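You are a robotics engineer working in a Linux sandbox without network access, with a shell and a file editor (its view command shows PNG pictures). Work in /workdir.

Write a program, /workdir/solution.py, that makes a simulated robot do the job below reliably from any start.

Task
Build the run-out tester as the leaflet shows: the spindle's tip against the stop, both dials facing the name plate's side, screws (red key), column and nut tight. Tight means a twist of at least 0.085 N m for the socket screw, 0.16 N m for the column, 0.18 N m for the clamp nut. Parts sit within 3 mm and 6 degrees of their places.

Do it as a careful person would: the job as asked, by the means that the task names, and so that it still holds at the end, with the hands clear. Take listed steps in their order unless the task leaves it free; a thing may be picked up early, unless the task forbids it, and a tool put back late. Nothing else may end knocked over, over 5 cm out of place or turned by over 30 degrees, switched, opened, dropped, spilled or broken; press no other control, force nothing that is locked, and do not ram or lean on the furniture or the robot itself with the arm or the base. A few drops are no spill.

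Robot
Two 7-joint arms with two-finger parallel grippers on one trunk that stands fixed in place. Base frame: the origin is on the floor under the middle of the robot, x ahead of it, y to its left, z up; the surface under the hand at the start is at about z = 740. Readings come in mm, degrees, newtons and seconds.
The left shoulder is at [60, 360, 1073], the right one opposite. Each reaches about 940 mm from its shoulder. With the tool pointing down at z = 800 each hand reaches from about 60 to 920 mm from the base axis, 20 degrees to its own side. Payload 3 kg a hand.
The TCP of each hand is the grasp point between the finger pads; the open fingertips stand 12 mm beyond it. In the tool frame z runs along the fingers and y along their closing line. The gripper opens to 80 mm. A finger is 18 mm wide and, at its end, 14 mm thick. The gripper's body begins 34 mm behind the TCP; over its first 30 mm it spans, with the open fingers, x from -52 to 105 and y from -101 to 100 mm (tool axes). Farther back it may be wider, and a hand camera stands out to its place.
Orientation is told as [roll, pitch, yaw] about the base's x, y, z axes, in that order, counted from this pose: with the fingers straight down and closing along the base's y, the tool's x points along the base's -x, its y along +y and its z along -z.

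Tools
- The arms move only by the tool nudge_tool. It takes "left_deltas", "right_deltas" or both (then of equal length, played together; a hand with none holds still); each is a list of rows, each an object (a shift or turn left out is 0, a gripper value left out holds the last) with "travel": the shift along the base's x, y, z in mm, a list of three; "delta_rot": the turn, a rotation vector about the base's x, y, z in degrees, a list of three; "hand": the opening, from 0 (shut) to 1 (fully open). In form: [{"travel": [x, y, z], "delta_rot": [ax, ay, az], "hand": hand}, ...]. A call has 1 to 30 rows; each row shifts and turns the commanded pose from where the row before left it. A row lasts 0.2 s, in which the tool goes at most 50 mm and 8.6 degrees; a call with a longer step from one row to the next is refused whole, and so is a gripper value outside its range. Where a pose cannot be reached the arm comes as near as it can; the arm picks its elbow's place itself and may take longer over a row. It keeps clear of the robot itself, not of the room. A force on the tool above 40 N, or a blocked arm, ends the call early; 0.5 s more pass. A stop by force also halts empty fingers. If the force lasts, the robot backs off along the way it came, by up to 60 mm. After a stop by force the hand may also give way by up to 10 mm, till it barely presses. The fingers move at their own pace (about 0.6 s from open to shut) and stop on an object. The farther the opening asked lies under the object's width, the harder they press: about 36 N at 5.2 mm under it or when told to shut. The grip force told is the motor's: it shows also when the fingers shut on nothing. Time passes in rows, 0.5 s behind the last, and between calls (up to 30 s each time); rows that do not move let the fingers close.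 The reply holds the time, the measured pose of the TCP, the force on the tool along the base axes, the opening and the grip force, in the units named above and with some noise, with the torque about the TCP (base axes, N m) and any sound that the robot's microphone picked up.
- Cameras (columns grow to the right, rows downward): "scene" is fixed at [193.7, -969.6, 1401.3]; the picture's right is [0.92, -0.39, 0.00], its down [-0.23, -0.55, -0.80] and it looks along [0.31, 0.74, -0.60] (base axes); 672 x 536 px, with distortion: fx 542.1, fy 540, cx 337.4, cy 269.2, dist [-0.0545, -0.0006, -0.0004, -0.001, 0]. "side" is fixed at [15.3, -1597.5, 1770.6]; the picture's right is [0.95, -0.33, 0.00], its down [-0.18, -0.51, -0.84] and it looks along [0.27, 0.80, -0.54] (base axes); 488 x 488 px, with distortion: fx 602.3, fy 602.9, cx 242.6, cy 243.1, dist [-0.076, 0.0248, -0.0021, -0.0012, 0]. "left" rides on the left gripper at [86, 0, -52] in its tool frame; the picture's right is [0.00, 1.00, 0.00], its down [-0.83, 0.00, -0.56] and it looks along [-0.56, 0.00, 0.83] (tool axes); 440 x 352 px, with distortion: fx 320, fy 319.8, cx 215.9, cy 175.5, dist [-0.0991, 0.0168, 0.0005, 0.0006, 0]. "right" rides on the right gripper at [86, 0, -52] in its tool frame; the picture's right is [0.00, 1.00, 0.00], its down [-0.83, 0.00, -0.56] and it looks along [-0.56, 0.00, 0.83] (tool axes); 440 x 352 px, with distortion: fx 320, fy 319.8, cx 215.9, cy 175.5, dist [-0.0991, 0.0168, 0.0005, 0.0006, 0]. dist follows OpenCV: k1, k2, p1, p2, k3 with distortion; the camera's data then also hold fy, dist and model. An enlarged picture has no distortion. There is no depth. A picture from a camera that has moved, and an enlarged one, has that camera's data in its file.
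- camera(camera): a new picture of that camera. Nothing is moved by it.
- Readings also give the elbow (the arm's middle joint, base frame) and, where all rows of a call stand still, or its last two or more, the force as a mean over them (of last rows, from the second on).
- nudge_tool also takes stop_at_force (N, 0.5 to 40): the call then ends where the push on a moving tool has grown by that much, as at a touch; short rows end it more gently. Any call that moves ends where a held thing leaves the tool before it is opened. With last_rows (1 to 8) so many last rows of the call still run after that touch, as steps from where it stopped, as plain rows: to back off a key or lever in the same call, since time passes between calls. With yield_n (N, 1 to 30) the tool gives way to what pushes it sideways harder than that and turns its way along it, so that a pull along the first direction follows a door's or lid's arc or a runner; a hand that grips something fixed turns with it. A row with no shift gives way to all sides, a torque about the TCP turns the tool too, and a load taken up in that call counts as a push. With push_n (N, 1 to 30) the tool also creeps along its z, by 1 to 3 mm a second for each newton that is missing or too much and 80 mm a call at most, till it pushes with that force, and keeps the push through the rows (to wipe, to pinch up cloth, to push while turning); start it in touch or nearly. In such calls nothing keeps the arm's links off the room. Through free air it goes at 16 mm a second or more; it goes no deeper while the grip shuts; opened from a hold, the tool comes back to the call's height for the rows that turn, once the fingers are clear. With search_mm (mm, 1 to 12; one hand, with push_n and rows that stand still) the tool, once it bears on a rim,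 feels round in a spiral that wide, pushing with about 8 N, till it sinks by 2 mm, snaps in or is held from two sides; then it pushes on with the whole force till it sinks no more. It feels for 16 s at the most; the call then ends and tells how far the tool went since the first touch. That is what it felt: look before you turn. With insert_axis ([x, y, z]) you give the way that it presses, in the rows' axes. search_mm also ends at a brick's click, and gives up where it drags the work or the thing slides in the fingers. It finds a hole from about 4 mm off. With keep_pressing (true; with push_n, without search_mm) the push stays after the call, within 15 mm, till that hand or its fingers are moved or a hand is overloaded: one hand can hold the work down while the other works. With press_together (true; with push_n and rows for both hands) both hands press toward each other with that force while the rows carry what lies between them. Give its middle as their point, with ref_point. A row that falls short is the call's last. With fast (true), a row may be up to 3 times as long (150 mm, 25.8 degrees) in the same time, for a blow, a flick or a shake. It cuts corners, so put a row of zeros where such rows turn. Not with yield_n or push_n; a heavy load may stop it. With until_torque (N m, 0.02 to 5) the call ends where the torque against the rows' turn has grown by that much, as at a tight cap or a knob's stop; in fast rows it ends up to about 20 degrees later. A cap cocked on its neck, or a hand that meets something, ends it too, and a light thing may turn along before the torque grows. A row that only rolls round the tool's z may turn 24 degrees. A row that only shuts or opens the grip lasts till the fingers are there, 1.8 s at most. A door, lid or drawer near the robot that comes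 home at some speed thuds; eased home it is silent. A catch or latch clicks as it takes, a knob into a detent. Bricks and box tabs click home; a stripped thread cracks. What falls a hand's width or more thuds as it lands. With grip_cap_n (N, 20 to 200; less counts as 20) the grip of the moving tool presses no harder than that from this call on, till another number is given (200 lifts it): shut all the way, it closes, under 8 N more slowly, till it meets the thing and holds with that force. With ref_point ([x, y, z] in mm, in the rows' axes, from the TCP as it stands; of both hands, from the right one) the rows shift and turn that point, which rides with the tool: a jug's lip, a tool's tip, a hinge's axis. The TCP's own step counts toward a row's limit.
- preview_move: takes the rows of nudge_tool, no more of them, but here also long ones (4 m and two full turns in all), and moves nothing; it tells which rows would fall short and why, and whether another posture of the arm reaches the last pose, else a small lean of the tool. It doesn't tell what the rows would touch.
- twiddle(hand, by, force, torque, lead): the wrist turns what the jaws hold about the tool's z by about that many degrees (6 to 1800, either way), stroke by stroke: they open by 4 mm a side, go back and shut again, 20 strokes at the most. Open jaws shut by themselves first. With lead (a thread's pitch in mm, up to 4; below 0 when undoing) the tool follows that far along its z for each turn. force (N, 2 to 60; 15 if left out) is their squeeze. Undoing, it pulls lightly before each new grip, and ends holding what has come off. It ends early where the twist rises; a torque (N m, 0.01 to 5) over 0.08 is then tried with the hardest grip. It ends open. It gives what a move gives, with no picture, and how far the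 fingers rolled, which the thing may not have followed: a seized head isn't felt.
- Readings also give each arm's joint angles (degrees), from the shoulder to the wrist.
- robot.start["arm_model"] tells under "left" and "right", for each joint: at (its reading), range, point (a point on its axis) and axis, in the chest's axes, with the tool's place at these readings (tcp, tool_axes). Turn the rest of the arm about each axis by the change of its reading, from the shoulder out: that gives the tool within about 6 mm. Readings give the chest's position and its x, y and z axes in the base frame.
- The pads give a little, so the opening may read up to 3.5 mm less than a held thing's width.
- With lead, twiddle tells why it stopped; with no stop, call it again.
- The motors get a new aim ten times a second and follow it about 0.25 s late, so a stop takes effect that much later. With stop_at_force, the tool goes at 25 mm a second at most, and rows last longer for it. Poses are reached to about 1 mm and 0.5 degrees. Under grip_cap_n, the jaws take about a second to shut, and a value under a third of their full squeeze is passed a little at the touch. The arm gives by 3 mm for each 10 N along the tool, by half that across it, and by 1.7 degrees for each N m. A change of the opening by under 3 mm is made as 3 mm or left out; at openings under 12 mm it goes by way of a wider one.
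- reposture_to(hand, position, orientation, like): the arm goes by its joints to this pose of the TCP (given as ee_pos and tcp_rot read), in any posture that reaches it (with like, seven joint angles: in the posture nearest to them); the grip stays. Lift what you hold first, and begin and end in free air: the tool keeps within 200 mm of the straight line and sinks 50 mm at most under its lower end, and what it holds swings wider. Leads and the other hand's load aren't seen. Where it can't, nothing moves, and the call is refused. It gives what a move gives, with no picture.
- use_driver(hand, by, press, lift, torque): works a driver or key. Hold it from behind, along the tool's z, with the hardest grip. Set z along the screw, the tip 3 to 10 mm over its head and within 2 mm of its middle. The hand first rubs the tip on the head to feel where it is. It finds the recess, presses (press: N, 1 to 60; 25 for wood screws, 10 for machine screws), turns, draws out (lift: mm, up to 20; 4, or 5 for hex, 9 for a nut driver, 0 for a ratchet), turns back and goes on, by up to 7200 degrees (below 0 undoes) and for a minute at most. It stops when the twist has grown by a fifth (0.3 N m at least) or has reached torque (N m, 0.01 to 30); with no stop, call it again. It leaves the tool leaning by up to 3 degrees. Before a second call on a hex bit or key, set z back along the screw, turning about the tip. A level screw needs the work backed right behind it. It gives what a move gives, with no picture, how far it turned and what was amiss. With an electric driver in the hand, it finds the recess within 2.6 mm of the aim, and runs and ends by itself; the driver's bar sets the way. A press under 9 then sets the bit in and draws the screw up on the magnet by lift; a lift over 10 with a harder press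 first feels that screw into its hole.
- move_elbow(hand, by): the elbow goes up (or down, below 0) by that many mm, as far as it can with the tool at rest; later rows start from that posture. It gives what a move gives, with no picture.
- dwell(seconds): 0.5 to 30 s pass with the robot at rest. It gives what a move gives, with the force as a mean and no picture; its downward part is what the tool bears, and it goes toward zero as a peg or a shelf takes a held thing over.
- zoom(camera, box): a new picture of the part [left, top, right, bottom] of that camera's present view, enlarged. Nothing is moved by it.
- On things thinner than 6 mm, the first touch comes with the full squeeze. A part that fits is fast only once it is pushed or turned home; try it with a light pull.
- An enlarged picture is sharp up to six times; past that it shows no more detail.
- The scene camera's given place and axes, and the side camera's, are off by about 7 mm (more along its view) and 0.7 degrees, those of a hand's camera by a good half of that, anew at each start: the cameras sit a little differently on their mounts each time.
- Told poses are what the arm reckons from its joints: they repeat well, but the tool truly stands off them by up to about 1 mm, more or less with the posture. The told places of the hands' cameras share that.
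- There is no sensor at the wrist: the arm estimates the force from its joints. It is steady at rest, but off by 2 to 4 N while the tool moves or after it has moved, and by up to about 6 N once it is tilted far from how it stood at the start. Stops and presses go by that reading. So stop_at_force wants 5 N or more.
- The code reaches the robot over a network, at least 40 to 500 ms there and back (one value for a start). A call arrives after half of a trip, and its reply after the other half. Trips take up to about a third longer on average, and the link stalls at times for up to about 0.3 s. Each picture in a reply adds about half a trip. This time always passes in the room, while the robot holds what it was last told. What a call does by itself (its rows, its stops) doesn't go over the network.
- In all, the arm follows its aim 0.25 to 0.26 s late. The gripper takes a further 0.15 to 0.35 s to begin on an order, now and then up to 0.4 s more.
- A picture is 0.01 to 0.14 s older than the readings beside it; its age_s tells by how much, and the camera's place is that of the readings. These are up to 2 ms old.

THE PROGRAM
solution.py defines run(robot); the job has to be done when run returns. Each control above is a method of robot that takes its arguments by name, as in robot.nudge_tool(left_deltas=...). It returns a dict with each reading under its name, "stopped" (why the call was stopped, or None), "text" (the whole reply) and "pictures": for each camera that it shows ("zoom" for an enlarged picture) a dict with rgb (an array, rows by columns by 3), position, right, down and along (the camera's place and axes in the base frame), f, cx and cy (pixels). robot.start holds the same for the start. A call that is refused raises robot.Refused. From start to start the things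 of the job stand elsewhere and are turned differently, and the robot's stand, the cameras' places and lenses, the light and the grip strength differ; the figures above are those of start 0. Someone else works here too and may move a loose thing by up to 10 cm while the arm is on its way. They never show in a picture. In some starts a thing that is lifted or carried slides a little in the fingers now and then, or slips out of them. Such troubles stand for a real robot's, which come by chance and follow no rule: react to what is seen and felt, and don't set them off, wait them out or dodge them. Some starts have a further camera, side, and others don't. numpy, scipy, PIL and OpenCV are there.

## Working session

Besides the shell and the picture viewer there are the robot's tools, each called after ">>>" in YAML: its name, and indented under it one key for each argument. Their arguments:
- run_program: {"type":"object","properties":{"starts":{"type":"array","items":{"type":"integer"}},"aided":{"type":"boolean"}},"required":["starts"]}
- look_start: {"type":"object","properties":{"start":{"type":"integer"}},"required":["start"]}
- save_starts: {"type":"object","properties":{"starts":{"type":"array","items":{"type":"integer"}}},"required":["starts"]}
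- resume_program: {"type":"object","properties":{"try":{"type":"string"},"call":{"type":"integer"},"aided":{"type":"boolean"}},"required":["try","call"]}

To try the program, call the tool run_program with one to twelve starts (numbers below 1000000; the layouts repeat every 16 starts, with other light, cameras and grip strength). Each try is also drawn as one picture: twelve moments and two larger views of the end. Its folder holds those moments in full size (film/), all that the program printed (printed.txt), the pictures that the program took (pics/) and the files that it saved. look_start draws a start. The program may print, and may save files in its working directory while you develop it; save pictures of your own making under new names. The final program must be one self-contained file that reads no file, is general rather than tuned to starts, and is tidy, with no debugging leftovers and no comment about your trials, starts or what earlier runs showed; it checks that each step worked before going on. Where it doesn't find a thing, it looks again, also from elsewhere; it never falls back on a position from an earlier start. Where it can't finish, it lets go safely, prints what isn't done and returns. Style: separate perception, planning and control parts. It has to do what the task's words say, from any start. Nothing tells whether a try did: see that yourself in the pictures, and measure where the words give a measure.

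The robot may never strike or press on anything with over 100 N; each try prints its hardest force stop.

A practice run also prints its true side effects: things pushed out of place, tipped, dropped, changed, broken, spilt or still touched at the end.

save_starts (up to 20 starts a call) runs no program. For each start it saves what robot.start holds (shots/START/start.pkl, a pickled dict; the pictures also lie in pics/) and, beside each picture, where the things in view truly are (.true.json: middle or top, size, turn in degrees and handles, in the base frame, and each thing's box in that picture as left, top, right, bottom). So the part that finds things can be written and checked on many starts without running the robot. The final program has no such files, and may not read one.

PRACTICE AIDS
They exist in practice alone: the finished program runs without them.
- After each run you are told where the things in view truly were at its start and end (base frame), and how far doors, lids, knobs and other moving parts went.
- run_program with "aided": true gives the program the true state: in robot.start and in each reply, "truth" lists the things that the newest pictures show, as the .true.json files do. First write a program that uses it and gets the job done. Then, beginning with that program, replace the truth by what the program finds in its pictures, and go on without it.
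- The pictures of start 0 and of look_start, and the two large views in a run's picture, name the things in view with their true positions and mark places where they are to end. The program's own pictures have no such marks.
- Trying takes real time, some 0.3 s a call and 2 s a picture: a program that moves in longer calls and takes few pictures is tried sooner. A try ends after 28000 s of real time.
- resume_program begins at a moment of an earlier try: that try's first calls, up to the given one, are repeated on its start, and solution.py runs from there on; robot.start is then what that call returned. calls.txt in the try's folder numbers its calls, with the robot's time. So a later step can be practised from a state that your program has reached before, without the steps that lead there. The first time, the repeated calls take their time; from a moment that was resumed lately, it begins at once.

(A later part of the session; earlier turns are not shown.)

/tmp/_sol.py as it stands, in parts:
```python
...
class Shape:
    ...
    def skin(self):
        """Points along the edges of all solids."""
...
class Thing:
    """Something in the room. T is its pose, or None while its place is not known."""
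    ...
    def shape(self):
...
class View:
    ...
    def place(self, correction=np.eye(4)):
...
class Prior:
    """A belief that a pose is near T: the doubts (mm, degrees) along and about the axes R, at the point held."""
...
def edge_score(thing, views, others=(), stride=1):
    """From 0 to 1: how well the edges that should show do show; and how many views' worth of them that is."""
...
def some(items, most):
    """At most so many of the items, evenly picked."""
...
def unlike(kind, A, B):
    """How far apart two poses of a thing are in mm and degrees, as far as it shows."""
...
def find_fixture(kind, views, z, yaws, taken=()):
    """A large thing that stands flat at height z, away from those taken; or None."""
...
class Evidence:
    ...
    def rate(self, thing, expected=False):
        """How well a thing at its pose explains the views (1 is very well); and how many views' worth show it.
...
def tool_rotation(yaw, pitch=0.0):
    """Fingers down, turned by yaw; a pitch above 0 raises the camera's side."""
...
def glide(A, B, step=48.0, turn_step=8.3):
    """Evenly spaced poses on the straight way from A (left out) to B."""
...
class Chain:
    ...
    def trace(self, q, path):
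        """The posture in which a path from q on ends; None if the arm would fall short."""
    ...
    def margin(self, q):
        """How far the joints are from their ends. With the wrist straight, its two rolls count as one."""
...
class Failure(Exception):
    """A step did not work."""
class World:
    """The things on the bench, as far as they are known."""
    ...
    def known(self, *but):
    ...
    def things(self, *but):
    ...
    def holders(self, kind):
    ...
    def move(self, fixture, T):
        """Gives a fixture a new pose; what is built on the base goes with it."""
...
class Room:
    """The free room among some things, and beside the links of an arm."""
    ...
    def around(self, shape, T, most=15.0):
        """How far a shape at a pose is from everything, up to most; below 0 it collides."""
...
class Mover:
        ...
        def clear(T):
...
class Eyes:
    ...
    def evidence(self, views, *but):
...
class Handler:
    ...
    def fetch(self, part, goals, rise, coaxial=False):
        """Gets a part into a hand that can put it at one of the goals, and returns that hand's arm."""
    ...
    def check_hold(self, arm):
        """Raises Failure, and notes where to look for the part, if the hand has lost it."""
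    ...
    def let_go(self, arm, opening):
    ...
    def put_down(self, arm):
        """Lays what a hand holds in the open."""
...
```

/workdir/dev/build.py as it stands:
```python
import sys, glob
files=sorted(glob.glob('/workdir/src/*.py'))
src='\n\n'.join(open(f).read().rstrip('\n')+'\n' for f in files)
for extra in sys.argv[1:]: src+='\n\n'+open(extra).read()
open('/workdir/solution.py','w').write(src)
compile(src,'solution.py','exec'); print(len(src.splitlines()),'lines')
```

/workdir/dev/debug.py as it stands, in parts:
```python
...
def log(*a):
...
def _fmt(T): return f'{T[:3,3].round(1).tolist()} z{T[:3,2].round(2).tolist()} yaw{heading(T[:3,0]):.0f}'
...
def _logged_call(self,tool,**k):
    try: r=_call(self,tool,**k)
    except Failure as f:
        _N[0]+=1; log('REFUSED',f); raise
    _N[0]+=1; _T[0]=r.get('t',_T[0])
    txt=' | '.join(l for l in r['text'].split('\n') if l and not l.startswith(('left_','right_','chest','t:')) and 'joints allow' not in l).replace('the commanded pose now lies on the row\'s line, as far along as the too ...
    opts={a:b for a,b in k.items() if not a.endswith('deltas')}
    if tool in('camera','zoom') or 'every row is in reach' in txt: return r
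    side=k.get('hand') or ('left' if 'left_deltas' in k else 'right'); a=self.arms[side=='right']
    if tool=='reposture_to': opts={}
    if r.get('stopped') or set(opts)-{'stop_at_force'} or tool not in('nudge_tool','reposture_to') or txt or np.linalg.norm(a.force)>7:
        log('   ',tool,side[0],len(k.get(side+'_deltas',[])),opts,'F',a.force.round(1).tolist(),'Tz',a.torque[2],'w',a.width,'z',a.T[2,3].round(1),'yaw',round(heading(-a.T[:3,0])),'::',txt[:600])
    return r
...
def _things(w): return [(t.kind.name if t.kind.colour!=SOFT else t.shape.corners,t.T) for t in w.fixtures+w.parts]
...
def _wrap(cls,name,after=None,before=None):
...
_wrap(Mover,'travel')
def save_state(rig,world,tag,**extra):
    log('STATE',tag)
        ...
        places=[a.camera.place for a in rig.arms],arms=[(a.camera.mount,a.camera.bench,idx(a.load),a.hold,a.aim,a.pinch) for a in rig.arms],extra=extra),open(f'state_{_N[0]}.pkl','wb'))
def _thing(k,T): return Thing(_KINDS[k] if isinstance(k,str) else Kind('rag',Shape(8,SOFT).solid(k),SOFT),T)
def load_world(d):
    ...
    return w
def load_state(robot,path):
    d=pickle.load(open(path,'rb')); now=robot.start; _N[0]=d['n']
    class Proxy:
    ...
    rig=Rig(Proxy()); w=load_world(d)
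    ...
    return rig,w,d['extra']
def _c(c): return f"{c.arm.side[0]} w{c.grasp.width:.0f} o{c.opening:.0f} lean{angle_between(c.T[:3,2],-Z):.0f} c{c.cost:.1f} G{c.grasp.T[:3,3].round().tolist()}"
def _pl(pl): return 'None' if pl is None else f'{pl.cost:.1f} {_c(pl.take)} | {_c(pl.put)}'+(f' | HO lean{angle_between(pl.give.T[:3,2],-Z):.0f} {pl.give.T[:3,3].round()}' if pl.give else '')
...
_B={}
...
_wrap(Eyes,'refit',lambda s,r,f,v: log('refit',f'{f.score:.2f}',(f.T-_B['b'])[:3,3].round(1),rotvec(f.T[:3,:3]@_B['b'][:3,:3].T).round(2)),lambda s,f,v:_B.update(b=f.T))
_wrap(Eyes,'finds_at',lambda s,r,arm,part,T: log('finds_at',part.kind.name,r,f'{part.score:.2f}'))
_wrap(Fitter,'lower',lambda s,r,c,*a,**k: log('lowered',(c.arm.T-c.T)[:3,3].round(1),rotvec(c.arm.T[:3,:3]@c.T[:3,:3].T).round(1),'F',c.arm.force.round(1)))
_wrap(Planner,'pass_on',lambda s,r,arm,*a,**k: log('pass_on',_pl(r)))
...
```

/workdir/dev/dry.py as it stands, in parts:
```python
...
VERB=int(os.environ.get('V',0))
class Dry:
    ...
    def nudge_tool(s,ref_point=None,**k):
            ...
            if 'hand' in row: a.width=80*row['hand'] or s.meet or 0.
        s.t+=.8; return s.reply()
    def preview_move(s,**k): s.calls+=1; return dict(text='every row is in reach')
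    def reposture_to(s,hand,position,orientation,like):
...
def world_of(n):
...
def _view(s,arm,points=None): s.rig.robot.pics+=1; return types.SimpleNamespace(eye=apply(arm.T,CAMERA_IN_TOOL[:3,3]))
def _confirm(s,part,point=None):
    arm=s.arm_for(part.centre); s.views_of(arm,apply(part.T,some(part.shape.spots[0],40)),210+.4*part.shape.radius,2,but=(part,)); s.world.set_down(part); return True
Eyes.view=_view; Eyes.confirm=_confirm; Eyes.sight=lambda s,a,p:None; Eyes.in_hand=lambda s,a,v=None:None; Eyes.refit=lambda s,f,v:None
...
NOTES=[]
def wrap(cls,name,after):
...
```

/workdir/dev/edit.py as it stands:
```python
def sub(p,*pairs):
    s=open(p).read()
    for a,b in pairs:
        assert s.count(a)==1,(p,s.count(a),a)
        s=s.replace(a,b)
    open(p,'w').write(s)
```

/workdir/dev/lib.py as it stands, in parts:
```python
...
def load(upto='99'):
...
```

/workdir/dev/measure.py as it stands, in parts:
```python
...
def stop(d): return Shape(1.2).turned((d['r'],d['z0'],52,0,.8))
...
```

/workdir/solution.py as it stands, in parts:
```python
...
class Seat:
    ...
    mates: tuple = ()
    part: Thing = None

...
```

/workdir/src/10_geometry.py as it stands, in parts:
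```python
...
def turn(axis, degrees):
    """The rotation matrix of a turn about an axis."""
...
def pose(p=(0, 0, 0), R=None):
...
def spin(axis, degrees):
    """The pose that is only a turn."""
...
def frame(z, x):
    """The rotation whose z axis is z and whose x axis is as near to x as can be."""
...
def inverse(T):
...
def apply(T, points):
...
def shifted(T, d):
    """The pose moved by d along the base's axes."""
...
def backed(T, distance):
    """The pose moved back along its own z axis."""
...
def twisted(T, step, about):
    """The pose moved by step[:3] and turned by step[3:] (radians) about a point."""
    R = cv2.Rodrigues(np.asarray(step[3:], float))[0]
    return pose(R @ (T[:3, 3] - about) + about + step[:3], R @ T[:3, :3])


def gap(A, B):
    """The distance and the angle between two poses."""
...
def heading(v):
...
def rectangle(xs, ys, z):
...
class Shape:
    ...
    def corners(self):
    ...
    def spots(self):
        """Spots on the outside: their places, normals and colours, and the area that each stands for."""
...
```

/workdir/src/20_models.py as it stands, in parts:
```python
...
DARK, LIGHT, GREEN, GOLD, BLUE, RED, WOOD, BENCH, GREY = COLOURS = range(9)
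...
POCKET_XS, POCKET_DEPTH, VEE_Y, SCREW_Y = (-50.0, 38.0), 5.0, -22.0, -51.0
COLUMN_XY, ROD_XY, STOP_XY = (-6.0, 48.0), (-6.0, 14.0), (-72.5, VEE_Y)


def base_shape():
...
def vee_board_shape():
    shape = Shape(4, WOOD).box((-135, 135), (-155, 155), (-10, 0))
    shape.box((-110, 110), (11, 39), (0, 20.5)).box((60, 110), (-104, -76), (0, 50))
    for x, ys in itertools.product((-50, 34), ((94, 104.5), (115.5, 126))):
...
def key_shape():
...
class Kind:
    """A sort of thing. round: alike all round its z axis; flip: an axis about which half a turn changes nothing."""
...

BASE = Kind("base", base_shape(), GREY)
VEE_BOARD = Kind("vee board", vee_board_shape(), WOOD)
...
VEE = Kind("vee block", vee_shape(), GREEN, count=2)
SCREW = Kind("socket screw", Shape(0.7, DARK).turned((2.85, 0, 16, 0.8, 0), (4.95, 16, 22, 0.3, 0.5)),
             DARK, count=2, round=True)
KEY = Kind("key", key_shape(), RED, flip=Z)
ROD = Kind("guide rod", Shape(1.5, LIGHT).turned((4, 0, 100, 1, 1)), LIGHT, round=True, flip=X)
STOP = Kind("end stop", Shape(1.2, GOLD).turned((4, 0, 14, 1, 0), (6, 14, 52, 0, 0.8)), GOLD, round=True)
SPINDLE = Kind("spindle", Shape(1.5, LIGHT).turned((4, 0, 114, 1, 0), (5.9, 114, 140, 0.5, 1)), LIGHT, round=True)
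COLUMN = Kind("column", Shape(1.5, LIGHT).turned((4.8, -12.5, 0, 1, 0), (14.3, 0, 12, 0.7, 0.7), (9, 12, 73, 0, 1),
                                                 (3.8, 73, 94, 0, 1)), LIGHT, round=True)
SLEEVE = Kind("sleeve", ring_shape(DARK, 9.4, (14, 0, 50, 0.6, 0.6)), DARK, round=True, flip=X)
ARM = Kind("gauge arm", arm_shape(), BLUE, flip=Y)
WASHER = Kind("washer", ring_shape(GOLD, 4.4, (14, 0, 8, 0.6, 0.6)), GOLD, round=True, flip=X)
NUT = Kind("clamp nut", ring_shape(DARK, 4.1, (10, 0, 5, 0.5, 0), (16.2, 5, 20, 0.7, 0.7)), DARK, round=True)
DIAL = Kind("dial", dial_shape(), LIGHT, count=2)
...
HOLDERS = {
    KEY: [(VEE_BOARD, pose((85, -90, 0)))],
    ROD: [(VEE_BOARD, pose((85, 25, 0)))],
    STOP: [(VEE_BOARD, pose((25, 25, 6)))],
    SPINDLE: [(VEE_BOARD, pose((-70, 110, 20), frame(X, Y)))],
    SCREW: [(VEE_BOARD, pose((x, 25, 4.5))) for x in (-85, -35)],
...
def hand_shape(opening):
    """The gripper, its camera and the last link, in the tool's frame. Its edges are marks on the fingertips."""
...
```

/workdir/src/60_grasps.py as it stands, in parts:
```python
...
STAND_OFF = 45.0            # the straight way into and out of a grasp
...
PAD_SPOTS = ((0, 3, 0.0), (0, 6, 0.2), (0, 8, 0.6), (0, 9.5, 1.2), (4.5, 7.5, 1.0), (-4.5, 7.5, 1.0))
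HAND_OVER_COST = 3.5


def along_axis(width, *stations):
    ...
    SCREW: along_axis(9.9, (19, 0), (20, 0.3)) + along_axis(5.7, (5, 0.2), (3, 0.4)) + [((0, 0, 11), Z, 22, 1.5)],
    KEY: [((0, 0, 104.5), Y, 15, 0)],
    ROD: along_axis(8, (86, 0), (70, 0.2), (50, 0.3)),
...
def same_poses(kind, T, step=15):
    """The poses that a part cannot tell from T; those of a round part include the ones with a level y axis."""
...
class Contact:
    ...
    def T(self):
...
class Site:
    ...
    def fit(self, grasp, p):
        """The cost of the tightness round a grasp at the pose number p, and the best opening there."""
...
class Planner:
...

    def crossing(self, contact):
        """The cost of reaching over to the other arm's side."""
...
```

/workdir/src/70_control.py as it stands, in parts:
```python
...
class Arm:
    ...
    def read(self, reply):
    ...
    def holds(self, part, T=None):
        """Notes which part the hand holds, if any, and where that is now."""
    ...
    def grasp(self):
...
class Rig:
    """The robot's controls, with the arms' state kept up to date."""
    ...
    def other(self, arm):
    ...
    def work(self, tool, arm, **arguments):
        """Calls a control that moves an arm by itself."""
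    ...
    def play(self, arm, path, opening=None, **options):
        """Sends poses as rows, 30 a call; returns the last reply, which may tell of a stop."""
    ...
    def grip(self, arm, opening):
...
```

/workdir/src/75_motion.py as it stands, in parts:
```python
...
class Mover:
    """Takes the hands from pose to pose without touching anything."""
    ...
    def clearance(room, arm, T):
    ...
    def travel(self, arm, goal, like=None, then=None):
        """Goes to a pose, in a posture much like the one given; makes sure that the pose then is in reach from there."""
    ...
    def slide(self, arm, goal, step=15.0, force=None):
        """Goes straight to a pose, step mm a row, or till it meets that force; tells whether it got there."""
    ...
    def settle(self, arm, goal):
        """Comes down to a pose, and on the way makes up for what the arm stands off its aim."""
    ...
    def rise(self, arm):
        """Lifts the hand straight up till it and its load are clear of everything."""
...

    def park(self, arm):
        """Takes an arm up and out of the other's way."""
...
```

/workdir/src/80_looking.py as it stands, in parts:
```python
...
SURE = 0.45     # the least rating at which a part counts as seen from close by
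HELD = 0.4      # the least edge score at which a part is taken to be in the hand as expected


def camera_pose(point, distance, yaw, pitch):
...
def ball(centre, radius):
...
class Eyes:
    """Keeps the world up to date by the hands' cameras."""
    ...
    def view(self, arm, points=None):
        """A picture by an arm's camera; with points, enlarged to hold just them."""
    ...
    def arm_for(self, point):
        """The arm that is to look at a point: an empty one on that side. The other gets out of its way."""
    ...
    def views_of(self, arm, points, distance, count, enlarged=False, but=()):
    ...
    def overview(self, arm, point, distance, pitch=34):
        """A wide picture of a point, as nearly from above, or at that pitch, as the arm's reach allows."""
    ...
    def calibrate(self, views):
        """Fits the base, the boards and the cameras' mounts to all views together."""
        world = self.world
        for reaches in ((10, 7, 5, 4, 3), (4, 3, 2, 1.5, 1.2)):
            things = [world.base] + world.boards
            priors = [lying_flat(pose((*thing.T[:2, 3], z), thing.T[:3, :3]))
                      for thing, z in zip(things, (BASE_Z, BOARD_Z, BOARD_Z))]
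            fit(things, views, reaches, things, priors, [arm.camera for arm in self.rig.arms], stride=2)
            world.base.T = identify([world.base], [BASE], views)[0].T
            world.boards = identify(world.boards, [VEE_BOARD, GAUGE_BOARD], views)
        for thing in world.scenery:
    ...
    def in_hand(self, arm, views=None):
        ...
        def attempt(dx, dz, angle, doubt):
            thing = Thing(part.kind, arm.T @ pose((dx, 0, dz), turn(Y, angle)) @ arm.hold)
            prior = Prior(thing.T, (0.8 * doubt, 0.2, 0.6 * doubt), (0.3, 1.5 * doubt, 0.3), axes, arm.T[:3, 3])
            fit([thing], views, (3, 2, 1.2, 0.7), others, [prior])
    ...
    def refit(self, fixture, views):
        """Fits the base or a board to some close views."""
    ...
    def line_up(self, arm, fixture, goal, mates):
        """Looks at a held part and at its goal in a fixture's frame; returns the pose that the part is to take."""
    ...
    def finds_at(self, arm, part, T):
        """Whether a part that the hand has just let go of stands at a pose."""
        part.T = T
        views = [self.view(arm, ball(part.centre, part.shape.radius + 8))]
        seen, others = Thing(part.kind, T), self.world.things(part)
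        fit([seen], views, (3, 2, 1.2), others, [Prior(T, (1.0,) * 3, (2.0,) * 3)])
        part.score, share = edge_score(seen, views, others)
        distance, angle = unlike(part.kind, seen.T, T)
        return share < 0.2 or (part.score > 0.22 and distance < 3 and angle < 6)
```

```bash
cd /workdir && cat > src/88_fitting.py <<'E'
# ======================================================================================
# Control: putting parts in
# ======================================================================================

HOVER = 10.0        # how far a part hangs over the first touch while it is looked at


class Fitter:
    def __init__(self, rig, world, mover, eyes, handler):
        self.rig, self.world, self.mover, self.eyes, self.handler = rig, world, mover, eyes, handler

    def bring(self, part, fixture, goals, entry, mates=(), coaxial=False):
        """Brings a part over one of some poses in a fixture's frame; returns the contact that puts it there."""
        places = lambda: [fixture.T @ T for T in goals]
        for _ in range(4):
            arm = self.handler.fetch(part, places(), entry + HOVER, coaxial)
            contact = self.handler.planner.put(arm, places(), entry + HOVER)
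            if contact is None:
                continue
            self.mover.park(self.rig.other(arm))
            self.mover.travel(arm, shifted(contact.T, (entry + HOVER) * Z), contact.posture, contact.T)
            self.handler.check_hold(arm)
            G = self.eyes.line_up(arm, fixture, inverse(fixture.T) @ contact.part_pose, mates)
            if (np.array(gap(G @ inverse(arm.hold), contact.T)) < (4, 3)).all():
                return replace(contact, grasp=arm.grasp, part_pose=G)
        raise Failure(f"the {part.kind.name} could not be brought to its place")

    def put_in(self, part, seat):
        """Brings a part to its seat and lets it down; returns the contact by which it is still held."""
        mates = [other for other in self.world.built if other.kind in seat.mates]
        contact = self.bring(part, self.world.base, seat.poses(), seat.entry, mates, seat.by_hand)
        if part.kind is VEE:
            self.tip_in(contact)
        self.lower(contact, seat.entry)
        return contact

    def lower(self, contact, entry, slack=1.6):
        """Lets a part down to its place, feeling for the way in where it bears on a rim."""
        arm, part = contact.arm, contact.arm.load
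        left = lambda: arm.T[2, 3] - contact.T[2, 3]
        if left() > entry + 3:
            self.mover.settle(arm, shifted(contact.T, (entry + 3) * Z))
            self.mover.slide(arm, shifted(arm.aim, -(left() + 1) * Z), 2.0, 8.0)
        for _ in range(3):
            self.handler.check_hold(arm)
            before = left()
            if before < slack:
                return
            self.rig.play(arm, [arm.aim] * 3, push_n=12, search_mm=4, insert_axis=[0, 0, -1])
            if left() > before - 1:
                break
        if left() > slack:
            self.mover.slide(arm, shifted(arm.aim, (entry + HOVER - left()) * Z), 4.0)
            raise Failure(f"the {part.kind.name} did not go in")

    def tip_in(self, contact):
        """Sets a vee block into its pocket, which has no lead-in: one corner first, and that into the pocket's corner."""
        arm = contact.arm
        side = max((-1, 1), key=lambda sign: -(contact.part_pose[:3, 0] * sign) @ contact.T[:3, 2])
        corner = np.array([7.0 * side, 15, 0])

        def tool(tilt, inward):
            lean = turn(X, -tilt) @ turn(Y, side * tilt)
            lifted = pose(corner + (-side * inward, -inward, POCKET_DEPTH), lean) @ pose(-corner)
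            return contact.part_pose @ lifted @ contact.grasp.T

        stages = [tool(5, 1.5), tool(5, -1.8), tool(4, -0.6), tool(0, 0), tool(0, 0)]
        self.mover.slide(arm, shifted(stages[0], 7 * Z))
        self.mover.settle(arm, shifted(stages[0], 2 * Z))
        self.mover.slide(arm, shifted(arm.aim, -7 * Z), 1.5, 6.0)
        path = [pose(arm.aim[:3, 3] + (T - stages[0])[:3, 3], T[:3, :3] @ stages[0][:3, :3].T @ arm.aim[:3, :3])
                for A, B in zip(stages, stages[1:]) for T in glide(A, B, 0.6, 1.0)]
        self.rig.play(arm, path, push_n=9, insert_axis=[0, 0, -1])

    def release(self, contact):
        """Lets go of a part at its place and makes sure that it stays there."""
        arm, part = contact.arm, contact.arm.load
        self.handler.let_go(arm, contact.opening)
        if not self.eyes.finds_at(arm, part, contact.part_pose):
            raise Failure(f"the {part.kind.name} does not sit in its place")

    def stow(self, key):
        """Puts the key back into its block."""
        (kind, T), = HOLDERS[KEY]
        board = next(board for board in self.world.boards if board.kind is kind)
        contact = self.bring(key, board, [T], KEY_BLOCK_HEIGHT)
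        self.lower(contact, KEY_BLOCK_HEIGHT)
        self.release(contact)

    def push_home(self, seat):
        """Pushes the spindle along the vees with the shut fingers till its tip meets the stop."""
        base = self.world.base
        arm, posture, touch = self.handler.planner.pusher(seat)
        tool = lambda back, up=0: shifted(base.T @ shifted(touch, back * X), up * Z)
        self.mover.park(self.rig.other(arm))
        self.rig.grip(arm, 0)
        self.mover.travel(arm, tool(PUSH_RUN_UP, STAND_OFF), posture, tool(PUSH_RUN_UP))
        self.eyes.refit(base, [self.eyes.view(arm)])
        self.mover.slide(arm, tool(PUSH_RUN_UP, 15))
        self.mover.slide(arm, tool(PUSH_RUN_UP), 3.0, 8.0)
        short = lambda: (arm.T - tool(0))[:3, 3] @ base.T[:3, 0]
        for _ in range(3):
            if abs(arm.T[2, 3] - tool(0)[2, 3]) < 2 and short() > 0.3:
                self.mover.slide(arm, shifted(arm.aim, -(short() + 1.5) * base.T[:3, 0]), 0.5, 6.0)
        arrived = short() < 0.8
        self.mover.slide(arm, tool(5), 2.0)
        self.mover.slide(arm, tool(5, STAND_OFF))
        seat.part.T = base.T @ seat.T
        if not arrived:
            raise Failure("the spindle did not slide to the stop")
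E
cat > src/89_tightening.py <<'E'
# ======================================================================================
# Control: tightening
# ======================================================================================

SEATED = 1.5        # how far a threaded part may seem to stand above its seat and yet be down


class Tightener:
    def __init__(self, rig, world, mover, eyes, fitter):
        self.rig, self.world, self.mover, self.eyes, self.fitter = rig, world, mover, eyes, fitter
        self.planner = fitter.handler.planner

    def drive(self, seat, key):
        """Runs a socket screw down with the key and tightens it."""
        screw, base = seat.part, self.world.base
        for _ in range(8):
            if any(arm.load is key and not arm.grasp.coaxial for arm in self.rig.arms):
                self.fitter.stow(key)
            head = apply(inverse(base.T) @ screw.T, screw.shape.corners[:, 2].max() * Z)
            goals = [pose(head, turn(Z, yaw)) for yaw in range(0, 360, 30)]
            contact = self.fitter.bring(key, base, goals, 0, coaxial=True)
            arm = contact.arm
            self.mover.settle(arm, shifted(contact.T, 5 * Z))
            reply = self.rig.work("use_driver", arm, by=3600, press=10, lift=5, torque=3 * seat.thread.twist)
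            self.mover.slide(arm, backed(arm.aim, 16), 4.0)
            self.fitter.handler.check_hold(arm)
            if self.eyes.height_over(arm, seat) < SEATED and "twist" in (reply["stopped"] or ""):
                return
        raise Failure("a socket screw did not get tight")

    def start_thread(self, contact):
        """Turns a part that has just been set on its thread for as far as there is room, so that the thread takes."""
        arm, room = contact.arm, self.mover.room(contact.arm)
        about = arm.load.T[:3, 3]
        path = arc(arm.aim, about, -90, 6)
        path = list(itertools.takewhile(lambda T: room.around(hand_shape(contact.opening), T, 3) > 2, path))
        while path and arm.chain.trace(arm.joints, path) is None:
            path = path[:-2]
        if path:
            self.rig.play(arm, path, until_torque=0.25)

    def turn_down(self, seat):
        """Screws the column or the nut down between the fingers, stroke by stroke, and tightens it."""
        part, thread, base = seat.part, seat.thread, self.world.base
        arm, posture, start, span = self.planner.strokes(part, thread)
        self.mover.park(self.rig.other(arm))
        self.rig.grip(arm, thread.opening)
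        self.mover.travel(arm, backed(start, STAND_OFF), posture, start)
        left = self.eyes.height_over(arm, seat)
        start = pose(apply(part.T, thread.grip_height * Z), start[:3, :3])
        self.mover.slide(arm, backed(start, 8), 4.0, 10.0)
        self.mover.settle(arm, start)
        lowest = shifted(arm.aim, -left * Z)
        tight, spare = False, 900
        try:
            while not tight and spare > 0:
                turned, stopped = self.stroke(arm, shifted(lowest, left * Z), span, thread, 10, thread.twist)
                spare -= (span if stopped else turned) if left < SEATED or stopped else 0
                left = max(0.0, left - thread.pitch * turned / 360)
                if stopped:
                    for _ in range(2):
                        self.stroke(arm, shifted(lowest, left * Z), span, thread, thread.pace, 1.6 * thread.twist)
                    tight = self.stroke(arm, shifted(lowest, left * Z), 40, thread, 3, 1.1 * thread.twist)[1]
        finally:
            self.fitter.handler.let_go(arm, thread.opening)
        if self.eyes.height_over(arm, seat) > SEATED or not tight:
            raise Failure(f"the {part.kind.name} did not get tight")

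    def stroke(self, arm, start, span, thread, pace, twist):
        """Takes a new grip at a pose and turns clockwise, pace degrees a row, till the twist has grown by so much.

        The hand comes to the pose the same way round, so that the joints' friction does not count as twist.
        Returns how far it turned, and whether the twist stopped it."""
        before = arc(start, start[:3, 3], 4, 4)[-1]
        if self.rig.play(arm, glide(arm.aim, before, turn_step=20) + [start])["stopped"]:
            raise Failure("the hand met something while it took a new grip")
        self.rig.grip(arm, 0)
        if abs(arm.width - thread.width + 1) > 3:
            raise Failure("the fingers did not get their grip")
        reply = self.rig.play(arm, arc(arm.aim, arm.aim[:3, 3], -span, pace), until_torque=twist)
        turned = gap(start, arm.T)[1]
        self.rig.grip(arm, thread.opening)
        return turned, bool(reply["stopped"])
E
cat > src/25_leaflet.py <<'E'
# ======================================================================================
# Models: what the leaflet shows
# ======================================================================================

@dataclass
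class Thread:
    """A part's thread: how far it is screwed in, its pitch, and the twist (N m) at which it is tight.

    One that is turned by hand is gripped at grip_height, where it is width across, and tightened at pace degrees a row."""
    length: float
    pitch: float
    twist: float
    grip_height: float = None
    width: float = None
    pace: float = None

    @property
    def opening(self):
        return self.width + 8


@dataclass(eq=False)
class Seat:
    """Where a part goes, in the base's frame.

    entry: how far it is let down after it could first touch; mates: the kinds of parts that guide it;
    finished: whether it has been tightened, or pushed home, where it needs that."""
    kind: Kind
    T: np.ndarray
    entry: float
    mates: tuple = ()
    thread: Thread = None
    part: object = None
    finished: bool = False

    @property
    def by_hand(self):
        return bool(self.thread and self.thread.width)

    @property
    def loose(self):
        """The part's pose before it is screwed in or pushed home."""
        return shifted(self.T, self.thread.length * Z if self.thread else 2.0 * X if self.kind is SPINDLE else 0)

    def poses(self):
        """The poses in which the part may be put in. The column's leave room for a first stroke beside the rod."""
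        if self.kind is COLUMN:
            return [self.loose @ spin(Z, yaw) for yaw in (105, 120, 135, 285, 300, 315)]
        return same_poses(self.kind, self.loose)


def leaflet_steps():
    """The seats of each of the leaflet's steps, in its order."""
    on_column = lambda z: pose((*COLUMN_XY, z))
    return [
        [Seat(VEE, pose((x, VEE_Y, -POCKET_DEPTH)), POCKET_DEPTH) for x in POCKET_XS],
        [Seat(SCREW, pose((x, SCREW_Y, -11.6)), 9.4, (), Thread(6.0, 1.0, 0.085)) for x in POCKET_XS],
        [Seat(ROD, pose((*ROD_XY, -14)), 14), Seat(STOP, pose((*STOP_XY, -14)), 14)],
        [Seat(SPINDLE, pose((STOP_XY[0] + 6, VEE_Y, 27.66), frame(X, Z)), 6)],
        [Seat(COLUMN, on_column(0), 6.2, (), Thread(6.3, 1.5, 0.16, 67.5, 18, 20))],
        [Seat(SLEEVE, on_column(12), 82, (COLUMN,))],
        [Seat(ARM, on_column(62), 32, (COLUMN, ROD))],
        [Seat(WASHER, on_column(74), 20, (COLUMN,))],
        [Seat(NUT, on_column(82), 6, (COLUMN,), Thread(6.0, 1.25, 0.18, 18, 32.4, 4))],
        [Seat(DIAL, pose((x, VEE_Y, 100)), 42, (ARM,)) for x in (-29, 17)],
    ]
E
cat > src/90_task.py <<'E'
# ======================================================================================
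# The job
# ======================================================================================

ATTEMPTS = 6        # at each step


class Job:
    """Works through the leaflet. What comes next follows from what is done, so a step that comes undone is repeated."""

    def __init__(self, robot):
        self.rig, self.world = Rig(robot), World()
        self.mover = Mover(self.rig, self.world)
        self.eyes = Eyes(self.rig, self.world, self.mover)
        self.handler = Handler(self.rig, self.world, self.mover, self.eyes)
        self.fitter = Fitter(self.rig, self.world, self.mover, self.eyes, self.handler)
        self.tightener = Tightener(self.rig, self.world, self.mover, self.eyes, self.fitter)
        self.steps = leaflet_steps()
        self.surveyed = self.key_out = self.inspected = False
        self.tried = Counter()

    @property
    def key(self):
        return self.world.loose(KEY)[0]

    def open_steps(self):
        """What is still to do, in order: (words, action, its arguments)."""
        if not self.surveyed:
            yield "find the base and the parts", self.survey, ()
        for seats in self.steps:
            for seat in seats:
                if seat.part is None:
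                    yield f"put in the {seat.kind.name}", self.put, (seat,)
            for seat in seats:
                if not seat.finished and (seat.thread or seat.kind is SPINDLE):
                    words = f"tighten the {seat.kind.name}" if seat.thread else "push the spindle against the stop"
                    yield words, self.finish, (seat,)
            if seats[0].kind is SCREW and self.key_out:
                yield "put the key back", self.stow_key, ()
        if not self.inspected:
            yield "check the finished tester", self.inspect, ()

    def run(self):
        failures = Counter()
        for words, action, arguments in iter(lambda: next(self.open_steps(), None), None):
            try:
                action(*arguments)
            except Failure as failure:
                print(f"Could not {words}: {failure}.")
                failures[action, arguments] += 1
                if failures[action, arguments] >= ATTEMPTS:
                    break
                self.recover(failures[action, arguments])
        self.withdraw()
        undone = [words for words, _, _ in self.open_steps()]
        print("Not done: " + "; ".join(undone) + "." if undone else "The run-out tester is built.")

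    # ---- the steps

    def survey(self):
        self.eyes.survey()
        self.surveyed = True

    def put(self, seat):
        held = [arm.load for arm in self.rig.arms]
        part = min(self.world.loose(seat.kind), key=lambda each: (each not in held, self.tried[each], each.T is None))
        self.tried[part] += 1
        contact = self.fitter.put_in(part, seat)
        if seat.by_hand:
            self.tightener.start_thread(contact)
        self.fitter.release(contact)
        self.note(seat, part)

    def finish(self, seat):
        if seat.kind is SPINDLE:
            self.fitter.push_home(seat)
        elif seat.by_hand:
            self.tightener.turn_down(seat)
        else:
            self.key_out = True
            self.tightener.drive(seat, self.key)
        seat.finished = True

    def stow_key(self):
        self.fitter.stow(self.key)
        self.key_out = False

    def inspect(self):
        self.audit()
        self.inspected = len(list(self.open_steps())) == 1
        if not self.inspected:
            raise Failure("a part has left its place")

    def note(self, seat, part):
        """Notes which part, if any, is in a seat."""
        seat.part, seat.finished = part, False
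        self.world.built = [seat.part for seats in self.steps for seat in seats if seat.part]

    # ---- when something has gone wrong

    def audit(self):
        """Looks whether the parts that are only put in are still in their seats."""
        seats = [seat for seats in self.steps for seat in seats if seat.part and not (seat.thread and seat.finished)]
        for seat, there in zip(seats, self.eyes.inspect([seat.part for seat in seats])):
            if not there:
                self.note(seat, None)

    def recover(self, failures):
        """Gets the hands clear and the picture of the bench right again; the more failures, the more thoroughly."""
        for arm in self.rig.arms:
            with contextlib.suppress(Failure):
                if arm.load:
                    self.handler.check_hold(arm)
            with contextlib.suppress(Failure):
                self.mover.get_clear(arm)
        for fixture in [self.world.base] + self.world.boards if self.surveyed else ():
            with contextlib.suppress(Failure):
                if fixture.score < IN_PLACE:
                    self.eyes.find_again(fixture)
        for arm in self.rig.arms:
            with contextlib.suppress(Failure):
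                if arm.load and failures % 2 == 0:
                    self.empty(arm)

    def empty(self, arm):
        if arm.load.kind is KEY:
            self.fitter.stow(arm.load)
        else:
            self.handler.put_down(arm)

    def withdraw(self):
        """Lays down what the hands still hold, and takes them up and away."""
        for arm in self.rig.arms:
            with contextlib.suppress(Failure):
                self.mover.get_clear(arm)
                if arm.load:
                    self.handler.check_hold(arm)
                    self.empty(arm)
        for arm in self.rig.arms:
            with contextlib.suppress(Failure):
                self.mover.park(arm)


def run(robot):
    Job(robot).run()
E
python - <<'E'
import sys; sys.path.insert(0,'dev')
from edit import sub
sub('src/10_geometry.py',('''def gap(A, B):''','''def arc(T, about, angle, step):
    """The poses of a turn about the vertical through a point, from T (left out) on, at most step degrees apart."""
    return [twisted(T, (0, 0, 0, 0, 0, np.radians(a)), about) for a in np.linspace(0, angle, int(np.ceil(abs(angle) / step)) + 1)[1:]]


def gap(A, B):'''),
('''    R = cv2.Rodrigues(np.asarray(step[3:], float))[0]
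    return pose(R @ (T[:3, 3] - about) + about + step[:3], R @ T[:3, :3])''','''    R = cv2.Rodrigues(np.asarray(step[3:], float))[0]
    return pose(R @ (T[:3, 3] - about) + about + np.asarray(step[:3]), R @ T[:3, :3])'''))
sub('src/20_models.py',('''COLUMN_XY, ROD_XY, STOP_XY = (-6.0, 48.0), (-6.0, 14.0), (-72.5, VEE_Y)
''','''COLUMN_XY, ROD_XY, STOP_XY = (-6.0, 48.0), (-6.0, 14.0), (-72.5, VEE_Y)
KEY_BLOCK_HEIGHT = 50.0
'''),('(-104, -76), (0, 50))','(-104, -76), (0, KEY_BLOCK_HEIGHT))'),
('KEY = Kind("key", key_shape(), RED, flip=Z)','KEY = Kind("key", key_shape(), RED)'))
sub('src/60_grasps.py',('''    KEY: [((0, 0, 104.5), Y, 15, 0)],''','''    KEY: [((0, 0, 104.5), Y, 15, 0), ((0, 0, 70), Y, 5.2, 2), ((0, 0, 70), X, 5.2, 2)],'''),
('''HAND_OVER_COST = 3.5
''','''HAND_OVER_COST = 3.5
PUSH_RUN_UP = 9.0           # how far behind the spindle's place the fingers come down
'''),
('''    def crossing(self, contact):''','''    def strokes(self, part, thread):
        """The best arm to screw a part down from above: that arm, its posture and pose where a stroke begins, and
        the angle of a stroke."""
        room, hand, step = Room(self.world.things(part)), hand_shape(thread.opening), 7.5
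        tools = [pose(apply(part.T, thread.grip_height * Z), tool_rotation(-step * k)) for k in range(round(360 / step))]
        free = [min(room.around(hand, shifted(T, z * Z), 3) for z in (-thread.length, 0, 15)) > 2 for T in tools]
        options = []
        for arm, first in itertools.product(self.arms, range(1, len(tools))[::2]):
            q = start = room.posture(arm.chain, tools[first]) if free[first - 1] and free[first] else None
            strain = 0.0
            for count in range(1, 17 if q is not None else 0):
                k = (first + count) % len(tools)
                q = arm.chain.trace(q, [tools[k]]) if free[k] else None
                if q is None or arm.chain.margin(q)[6] < 12:
                    break
                strain = max(strain, arm.chain.strain(q), arm.chain.strain(start))
                options.append((strain - count * step / 40, (arm, start, tools[first], count * step)))
        options = [option for option in options if option[1][3] >= 40]
        if not options:
            raise Failure(f"there is no room to turn the {part.kind.name}")
        return min(options, key=lambda option: option[0])[1]

    def pusher(self, seat):
        """The best arm to push the spindle's thick end with its shut fingers: that arm, its posture, and the tool's
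        pose in the base's frame at which the spindle is home."""
        base, room, options = self.world.base, Room(self.world.things(seat.part)), []
        end = apply(seat.T, seat.kind.shape.corners[:, 2].max() * Z)
        for arm, yaw, lean in itertools.product(self.arms, (0, 180), (0, 15, 30, 42)):
            R = turn(Y, lean) @ tool_rotation(yaw)
            touch = pose(end - R @ (9 if yaw == 0 else -9, 0, 8 if lean == 0 else 9.5), R)
            tools = [base.T @ shifted(touch, (back, 0, up)) for back, up in ((-2, 0), (PUSH_RUN_UP, 0), (5, 20), (5, STAND_OFF))]
            q = room.posture(arm.chain, tools[1]) if min(room.around(hand_shape(0), T, 4) for T in tools) > 3 else None
            options += [] if q is None else [(arm.chain.strain(q) + lean / 60, (arm, q, touch))]
        if not options:
            raise Failure("the spindle's end is out of reach")
        return min(options, key=lambda option: option[0])[1]

    def crossing(self, contact):'''))
sub('src/75_motion.py',('''    def park(self, arm):''','''    def get_clear(self, arm):
        """Lifts a hand out from among the things, if it is there."""
        if self.clearance(self.room(arm), arm, arm.T) < 4:
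            arm.aim = arm.T
            self.rise(arm)

    def park(self, arm):'''))
sub('src/80_looking.py',('''HELD = 0.4      # the least edge score at which a part is taken to be in the hand as expected
''','''HELD = 0.4      # the least edge score at which a part is taken to be in the hand as expected
IN_PLACE = 0.2  # the least edge score at which the base or a board is taken to be where it was
'''),
('''(0.3, 1.5 * doubt, 0.3), axes''','''(0.3 * doubt, 1.5 * doubt, 0.3), axes'''),
('''        world = self.world
        seen, others = Thing(fixture.kind, fixture.T), world.things(fixture)
        fit([seen], views, (4, 2.5, 1.5, 0.8), others, [Prior(seen.T, (1.5, 1.5, 0.5), (0.15, 0.15, 0.6))])
        fixture.score = edge_score(seen, views, others)[0]
        if fixture.score < 0.2:
            raise Failure(f"the {fixture.kind.name} is not where it was")
        world.move(fixture, seen.T)
''','''        others = self.world.things(fixture)

        def attempt(reaches, doubt):
            seen = Thing(fixture.kind, fixture.T)
            fit([seen], views, reaches, others, [Prior(seen.T, (1.5 * doubt, 1.5 * doubt, 0.5), (0.15, 0.15, 0.6 * doubt))])
            return edge_score(seen, views, others)[0] - 0.01 * doubt, seen.T

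        fixture.score, T = max(attempt((4, 2.5, 1.5, 0.8), 1), attempt((10, 7, 4, 2.5, 1.5, 0.8), 5), key=lambda rated: rated[0])
        if fixture.score < IN_PLACE:
            raise Failure(f"the {fixture.kind.name} is not where it was")
        self.world.move(fixture, T)

    def find_again(self, fixture):
        """Looks for the base or a board that is no longer where it was."""
        world, arm = self.world, self.arm_for(fixture.centre)
        others = [thing for thing in [world.base] + world.boards if thing is not fixture]
        views = [self.overview(arm, fixture.T[:3, 3], 480)]
        found = find_fixture(fixture.kind, views, fixture.T[2, 3], heading(fixture.T[:3, 0]) + np.arange(-60, 61, 3), others)
        if found and np.linalg.norm(found.centre - fixture.centre) < 160:
            world.move(fixture, found.T)
        self.refit(fixture, self.views_of(arm, apply(fixture.T, rectangle((-80, 80), (-60, 60), 1)), 280, 2))
'''),
('''        part.T = T
        views = [self.view(arm, ball(part.centre, part.shape.radius + 8))]
        seen, others = Thing(part.kind, T), self.world.things(part)
        fit([seen], views, (3, 2, 1.2), others, [Prior(T, (1.0,) * 3, (2.0,) * 3)])
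        part.score, share = edge_score(seen, views, others)
        distance, angle = unlike(part.kind, seen.T, T)
        return share < 0.2 or (part.score > 0.22 and distance < 3 and angle < 6)
''','''        part.T = T
        return self.shows(part, [self.view(arm, ball(part.centre, part.shape.radius + 8))])

    def shows(self, part, views):
        """Whether some views bear out a part's pose, as far as they show that place."""
        seen, others = Thing(part.kind, part.T), self.world.things(part)
        fit([seen], views, (3, 2, 1.2), others, [Prior(part.T, (1.0,) * 3, (2.0,) * 3)])
        part.score, share = edge_score(seen, views, others)
        distance, angle = unlike(part.kind, seen.T, part.T)
        return share < 0.2 or (part.score > 0.22 and distance < 3 and angle < 6)

    def inspect(self, parts):
        """Looks at the tester from three sides; tells for each of some parts whether it is in its place."""
        base = self.world.base
        points = np.vstack([apply(part.T, some(part.shape.spots[0], 12)) for part in parts] +
                           [apply(base.T, rectangle((-80, 80), (-60, 60), 1))])
        views = self.views_of(self.arm_for(base.centre), points, 290, 3, enlarged=True)
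        self.refit(base, views)
        return [self.shows(part, views) for part in parts]

    def height_over(self, arm, seat):
        """Measures how far a threaded part stands above its seat."""
        part, base = seat.part, self.world.base
        views = [self.view(arm), self.view(arm, ball(part.centre, part.shape.radius + 12))]
        self.refit(base, views)
        rated, others = [], self.world.things(part)
        for height in np.arange(0, seat.thread.length + 2, 1.5):
            seen = Thing(part.kind, shifted(base.T @ seat.T, height * Z))
            fit([seen], views, (1.5, 1, 0.7), others, [Prior(seen.T, (0.2, 0.2, 1.5), (0.2,) * 3)])
            rated.append((edge_score(seen, views, others)[0], apply(inverse(base.T), seen.T[:3, 3])[2] - seat.T[2, 3]))
        part.score, height = max(rated)
        part.T = base.T @ shifted(seat.T, max(height, 0) * Z)
        return max(height, 0.0)
'''))
E
sed -i 's/^        return {\?$//' /dev/null; python dev/build.py
```

```text
2948 linessed: couldn't edit /dev/null: not a regular file
```

```bash
cd /workdir && python - <<'E'
import sys; sys.path.insert(0,'dev')
from edit import sub
th='''@dataclass(eq=False)
class Thing:
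    """Something in the room. T is its pose, or None while its place is not known."""
    kind: Kind
    T: np.ndarray = None
    score: float = 0.0

    @property
    def shape(self):
        return self.kind.shape

    @property
    def centre(self):
        return apply(self.T, self.shape.centre)

    def distance_to(self, other):
        points = np.vstack([self.shape.skin[::3], self.shape.cores])
        return float(other.shape.distance(apply(inverse(other.T) @ self.T, points)).min())


'''
sub('src/30_view.py',(th,''))
sub('src/20_models.py',('BASE = Kind("base"',th+'BASE = Kind("base"'))
sub('src/25_leaflet.py',('part: object = None','part: Thing = None'))
s=open('dev/dry.py').read()
s=s[:s.index('SEATS=[')]+'''
def _ho(s,arm,seat):
    h=seat.thread.length if not getattr(seat,'seen',0) and seat.by_hand else 0; seat.seen=1; seat.part.T=s.world.base.T@shifted(seat.T,h*Z); s.rig.robot.free=h/seat.thread.pitch*360; s.rig.robot.meet=seat.thread.width; return h
Eyes.height_over=_ho; Eyes.shows=lambda s,p,v:True
_ph=Fitter.push_home
def ph(s,seat): s.rig.robot.meet=0; return _ph(s,seat)
Fitter.push_home=ph
wrap(Planner,'strokes',lambda r,t,part,th: (VERB or r[3]<75) and NOTES.append(f'strokes {part.kind.name} {r[0].side} {r[3]} {t:.0f}s'))
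def setup(n):
    robot=Dry(n); job=Job(robot); w=world_of(n); job.world.base,job.world.boards,job.world.parts=w.base,w.boards,w.parts; job.surveyed=True
    key=job.key; key.T=job.world.holders(KEY)[0]
    return robot,job
if __name__=='__main__':
  for n in map(int,sys.argv[1:]):
    robot,job=setup(n); t0=time.time(); print('== layout',n,flush=True); w=job.world; fails=Counter()
    for words,action,args in iter(lambda: next(job.open_steps(),None),None):
        try:
            if words.startswith('put in') and all(p.T is None for p in w.loose(args[0].kind)): fails[action,args]=9; raise Failure('missing')
            action(*args)
        except Failure as e:
            NOTES.append(f'FAIL {words}: {e} @'+'>'.join(x.name for x in traceback.extract_tb(e.__traceback__)[2:] if x.name not in ('g','ci')))
            fails[action,args]+=1
            if fails[action,args]<3: job.recover(fails[action,args])
            else:
                for a in job.rig.arms: a.holds(None)
                if words.startswith('put in'): p=w.loose(args[0].kind)[0]; p.T=w.base.T@args[0].loose; job.note(args[0],p)
                elif args: args[0].finished=True
                else: job.key_out=False; job.key.T=w.holders(KEY)[0]; job.inspected|=words.startswith('check')
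        for x in NOTES+robot.bad[:1]: print('  ',x,flush=True)
        NOTES.clear(); robot.bad.clear()
    job.withdraw()
    print(f'   sim {robot.t:.0f}s calls {robot.calls} pics {robot.pics} repost {robot.repost} cpu {time.time()-t0:.0f}',flush=True)
'''
s=s.replace("        s.t+=.8; return s.reply()\n","""        s.t+=.8
        if 'until_torque' in k:
            s.free=getattr(s,'free',999)-sum(np.linalg.norm(r['delta_rot']) for r in k[side+'_deltas'])
            if s.free<0: s.free=0; return s.reply('torque')
        return s.reply()
    def use_driver(s,**k): s.t+=100; return s.reply('the twist has grown')
""")
s=s.replace("def _confirm(s,part,point=None):\n","def _confirm(s,part,point=None):\n")
open('dev/dry.py','w').write(s)
E
cat dev/par.sh; V=1 timeout 550 python dev/dry.py 6 2>&1 | tail -40
```

```text
#!/bin/bash
# par.sh script args...: runs half of the args on each cpu
export OMP_NUM_THREADS=1 OPENBLAS_NUM_THREADS=1
s=$1; shift; a=("$@"); h=$(( (${#a[@]}+1)/2 ))
python $s "${a[@]:0:$h}" > /tmp/o1 2>&1 &
python $s "${a[@]:$h}" > /tmp/o2 2>&1
wait; cat /tmp/o1 /tmp/o2
== layout 6
   plan vee block tilt0 0s 1.4 l w30 o42 lean0 c0.8 | l w30 o42 lean0 c0.0
   plan vee block tilt26 0s 0.5 l w14 o26 lean26 c0.5 | l w14 o26 lean0 c0.0
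   plan socket screw tilt71 0s 3.8 l w10 o22 lean41 c1.4 | l w10 o22 lean30 c1.9
   plan socket screw tilt82 7s 8.2 l w6 o18 lean8 c0.2 | r w10 o22 lean0 c0.0 HO lean52
   plan key tilt0 0s 0.3 l w15 o27 lean0 c0.3 | l w15 o27 lean0 c0.0
   plan guide rod tilt0 0s 0.0 l w8 o20 lean0 c0.0 | l w8 o20 lean0 c0.0
   plan end stop tilt0 0s 0.0 l w12 o24 lean0 c0.0 | l w12 o24 lean0 c0.0
   plan spindle tilt89 2s 1.2 l w12 o24 lean1 c0.0 | l w12 o24 lean0 c0.0
   plan column tilt95 9s 8.1 r w18 o30 lean16 c0.6 | l w18 o30 lean0 c0.0 HO lean52
   strokes column right 105.0 0s
   plan sleeve tilt0 1s 0.4 r w28 o40 lean0 c0.0 | r w28 o40 lean0 c0.1
   plan gauge arm tilt4 1s 2.4 r w32 o44 lean4 c0.4 | r w32 o44 lean0 c0.0
   plan washer tilt0 0s 1.3 r w28 o40 lean0 c0.3 | r w28 o40 lean0 c0.1
   plan clamp nut tilt0 1s 1.4 r w32 o44 lean0 c1.4 | r w32 o44 lean0 c0.0
   strokes clamp nut right 120.0 0s
   plan dial tilt66 0s 4.0 r w41 o53 lean43 c1.1 | r w41 o53 lean29 c1.6
   plan dial tilt81 4s 5.5 r w8 o20 lean11 c0.4 | l w18 o30 lean0 c0.0 HO lean47
   sim 1139s calls 535 pics 68 repost 83 cpu 31
```

```bash
cd /workdir && df -h . | tail -1 && du -sh runs && python - <<'E'
s=open('dev/debug.py').read()
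a=s.index('def save_state'); b=s.index('def _thing(')
s=s[:a]+'''def save_state(job,tag):
    rig,world=job.rig,job.world
    log('=====',tag)
    idx=lambda p: None if p is None else world.parts.index(p)
    if not _B.get('saved'): pickle.dump({k:v for k,v in rig.robot.start.items()},open('start.pkl','wb')); _B['saved']=1
    pickle.dump(dict(n=_N[0],things=_things(world),built=[idx(p) for p in world.built],scores=[t.score for t in world.fixtures],
        places=[a.camera.place for a in rig.arms],arms=[(a.camera.mount,a.camera.bench,idx(a.load),a.hold,a.aim,a.pinch) for a in rig.arms],
        seats=[(idx(s.part),s.finished) for ss in job.steps for s in ss],flags=(job.surveyed,job.key_out,job.inspected)),open(f'state_{_N[0]}.pkl','wb'))
'''+s[b:]
a=s.index('def load_state'); b=s.index('def _c(c)')
s=s[:a]+'''def load_job(robot,path):
    import os
    d=pickle.load(open(path,'rb')); now=robot.start; _N[0]=d['n']
    class Proxy:
        start={**pickle.load(open(os.path.dirname(path)+'/start.pkl','rb')),**{k:v for k,v in now.items() if k not in('pictures','arm_model')}}
        def __getattr__(s,n): return getattr(robot,n)
    job=Job(Proxy()); rig=job.rig; w=job.world; vars(w).update(vars(load_world(d)))
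    for t,sc in zip(w.fixtures,d['scores']): t.score=sc
    for a,(m,b,l,h,aim,a.pinch),a.camera.place in zip(rig.arms,d['arms'],d['places']):
        a.camera.mount,a.camera.bench,a.load,a.hold,a.aim=m,b,None if l is None else w.parts[l],h,aim
    for s,(i,s.finished) in zip([s for ss in job.steps for s in ss],d['seats']): s.part=None if i is None else w.parts[i]
    job.surveyed,job.key_out,job.inspected=d['flags']
    return job
'''+s[b:]
s=s.replace("_wrap(Eyes,'finds_at',lambda s,r,arm,part,T: log('finds_at',part.kind.name,r,f'{part.score:.2f}'))\n","")
s+='''
_wrap(Eyes,'shows',lambda s,r,part,v: log('shows',part.kind.name,r,f'{part.score:.2f} rate {s.evidence(v,part).rate(part,True)[0]:.2f}'))
_wrap(Eyes,'height_over',lambda s,r,arm,seat: log('height',round(r,2),f'{seat.part.score:.2f}'))
_wrap(Eyes,'find_again',lambda s,r,f: log('find_again',f.kind.name,_fmt(f.T)))
_wrap(Planner,'strokes',lambda s,r,p,t: log('strokes',r[0].side,r[3]))
_wrap(Planner,'pusher',lambda s,r,seat: log('pusher',r[0].side,_fmt(r[2])))
_wrap(Tightener,'stroke',lambda s,r,arm,st,span,th,pace,tw: log('stroke',pace,round(tw,2),round(r[0]),r[1],'Tz',*_B['tz'][-2:],'F',_B['F'],'w',_B['w']))
_play=Rig.play
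def _p(s,arm,path,opening=None,**o):
    r=_play(s,arm,path,opening,**o); _B['tz']=_B.get('tz',[])[-3:]+[arm.torque[2]]
    if 'until_torque' in o: _B.update(F=arm.force.round().tolist(),w=arm.width)
    if opening==0: _B['ff']=r.get(arm.side+'_finger_force')
    return r
Rig.play=_p
for _n in ('survey','put','finish','stow_key','inspect'):
    _wrap(Job,_n,None,lambda s,*a,_n=_n: save_state(s,_n+' '+(a[0].kind.name if a else '')))
RESUME=None
def run(robot):
    job=load_job(robot,'/workdir/runs/'+RESUME) if RESUME else Job(robot)
    try: job.run()
    except Exception: log(traceback.format_exc()); print('CRASH')
    log('end MB',resource.getrusage(0).ru_maxrss//1000,'grip',_B.get('ff'),'base',job.world.base.T is not None and _fmt(job.world.base.T))
'''
s=s.replace("    if r.get('stopped') or set(opts)-{'stop_at_force'}","    if 'until_torque' in k and 'crack' not in txt and 'sound' not in txt: return r\n    if r.get('stopped') or set(opts)-{'stop_at_force'}")
open('dev/debug.py','w').write(s)
E
cat > dev/b.sh <<'E'
#!/bin/bash
# b.sh [run/state_N.pkl] : dev build, optionally resuming
cd /workdir; if [ -n "$1" ]; then echo "RESUME='$1'" > /tmp/res.py; else echo > /tmp/res.py; fi; shift
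python dev/build.py dev/debug.py /tmp/res.py "$@"
E
chmod +x dev/b.sh; dev/b.sh
```

```text
/dev/vda        252G  2.2G   79G   3% /
731M	runs
3059 lines
```

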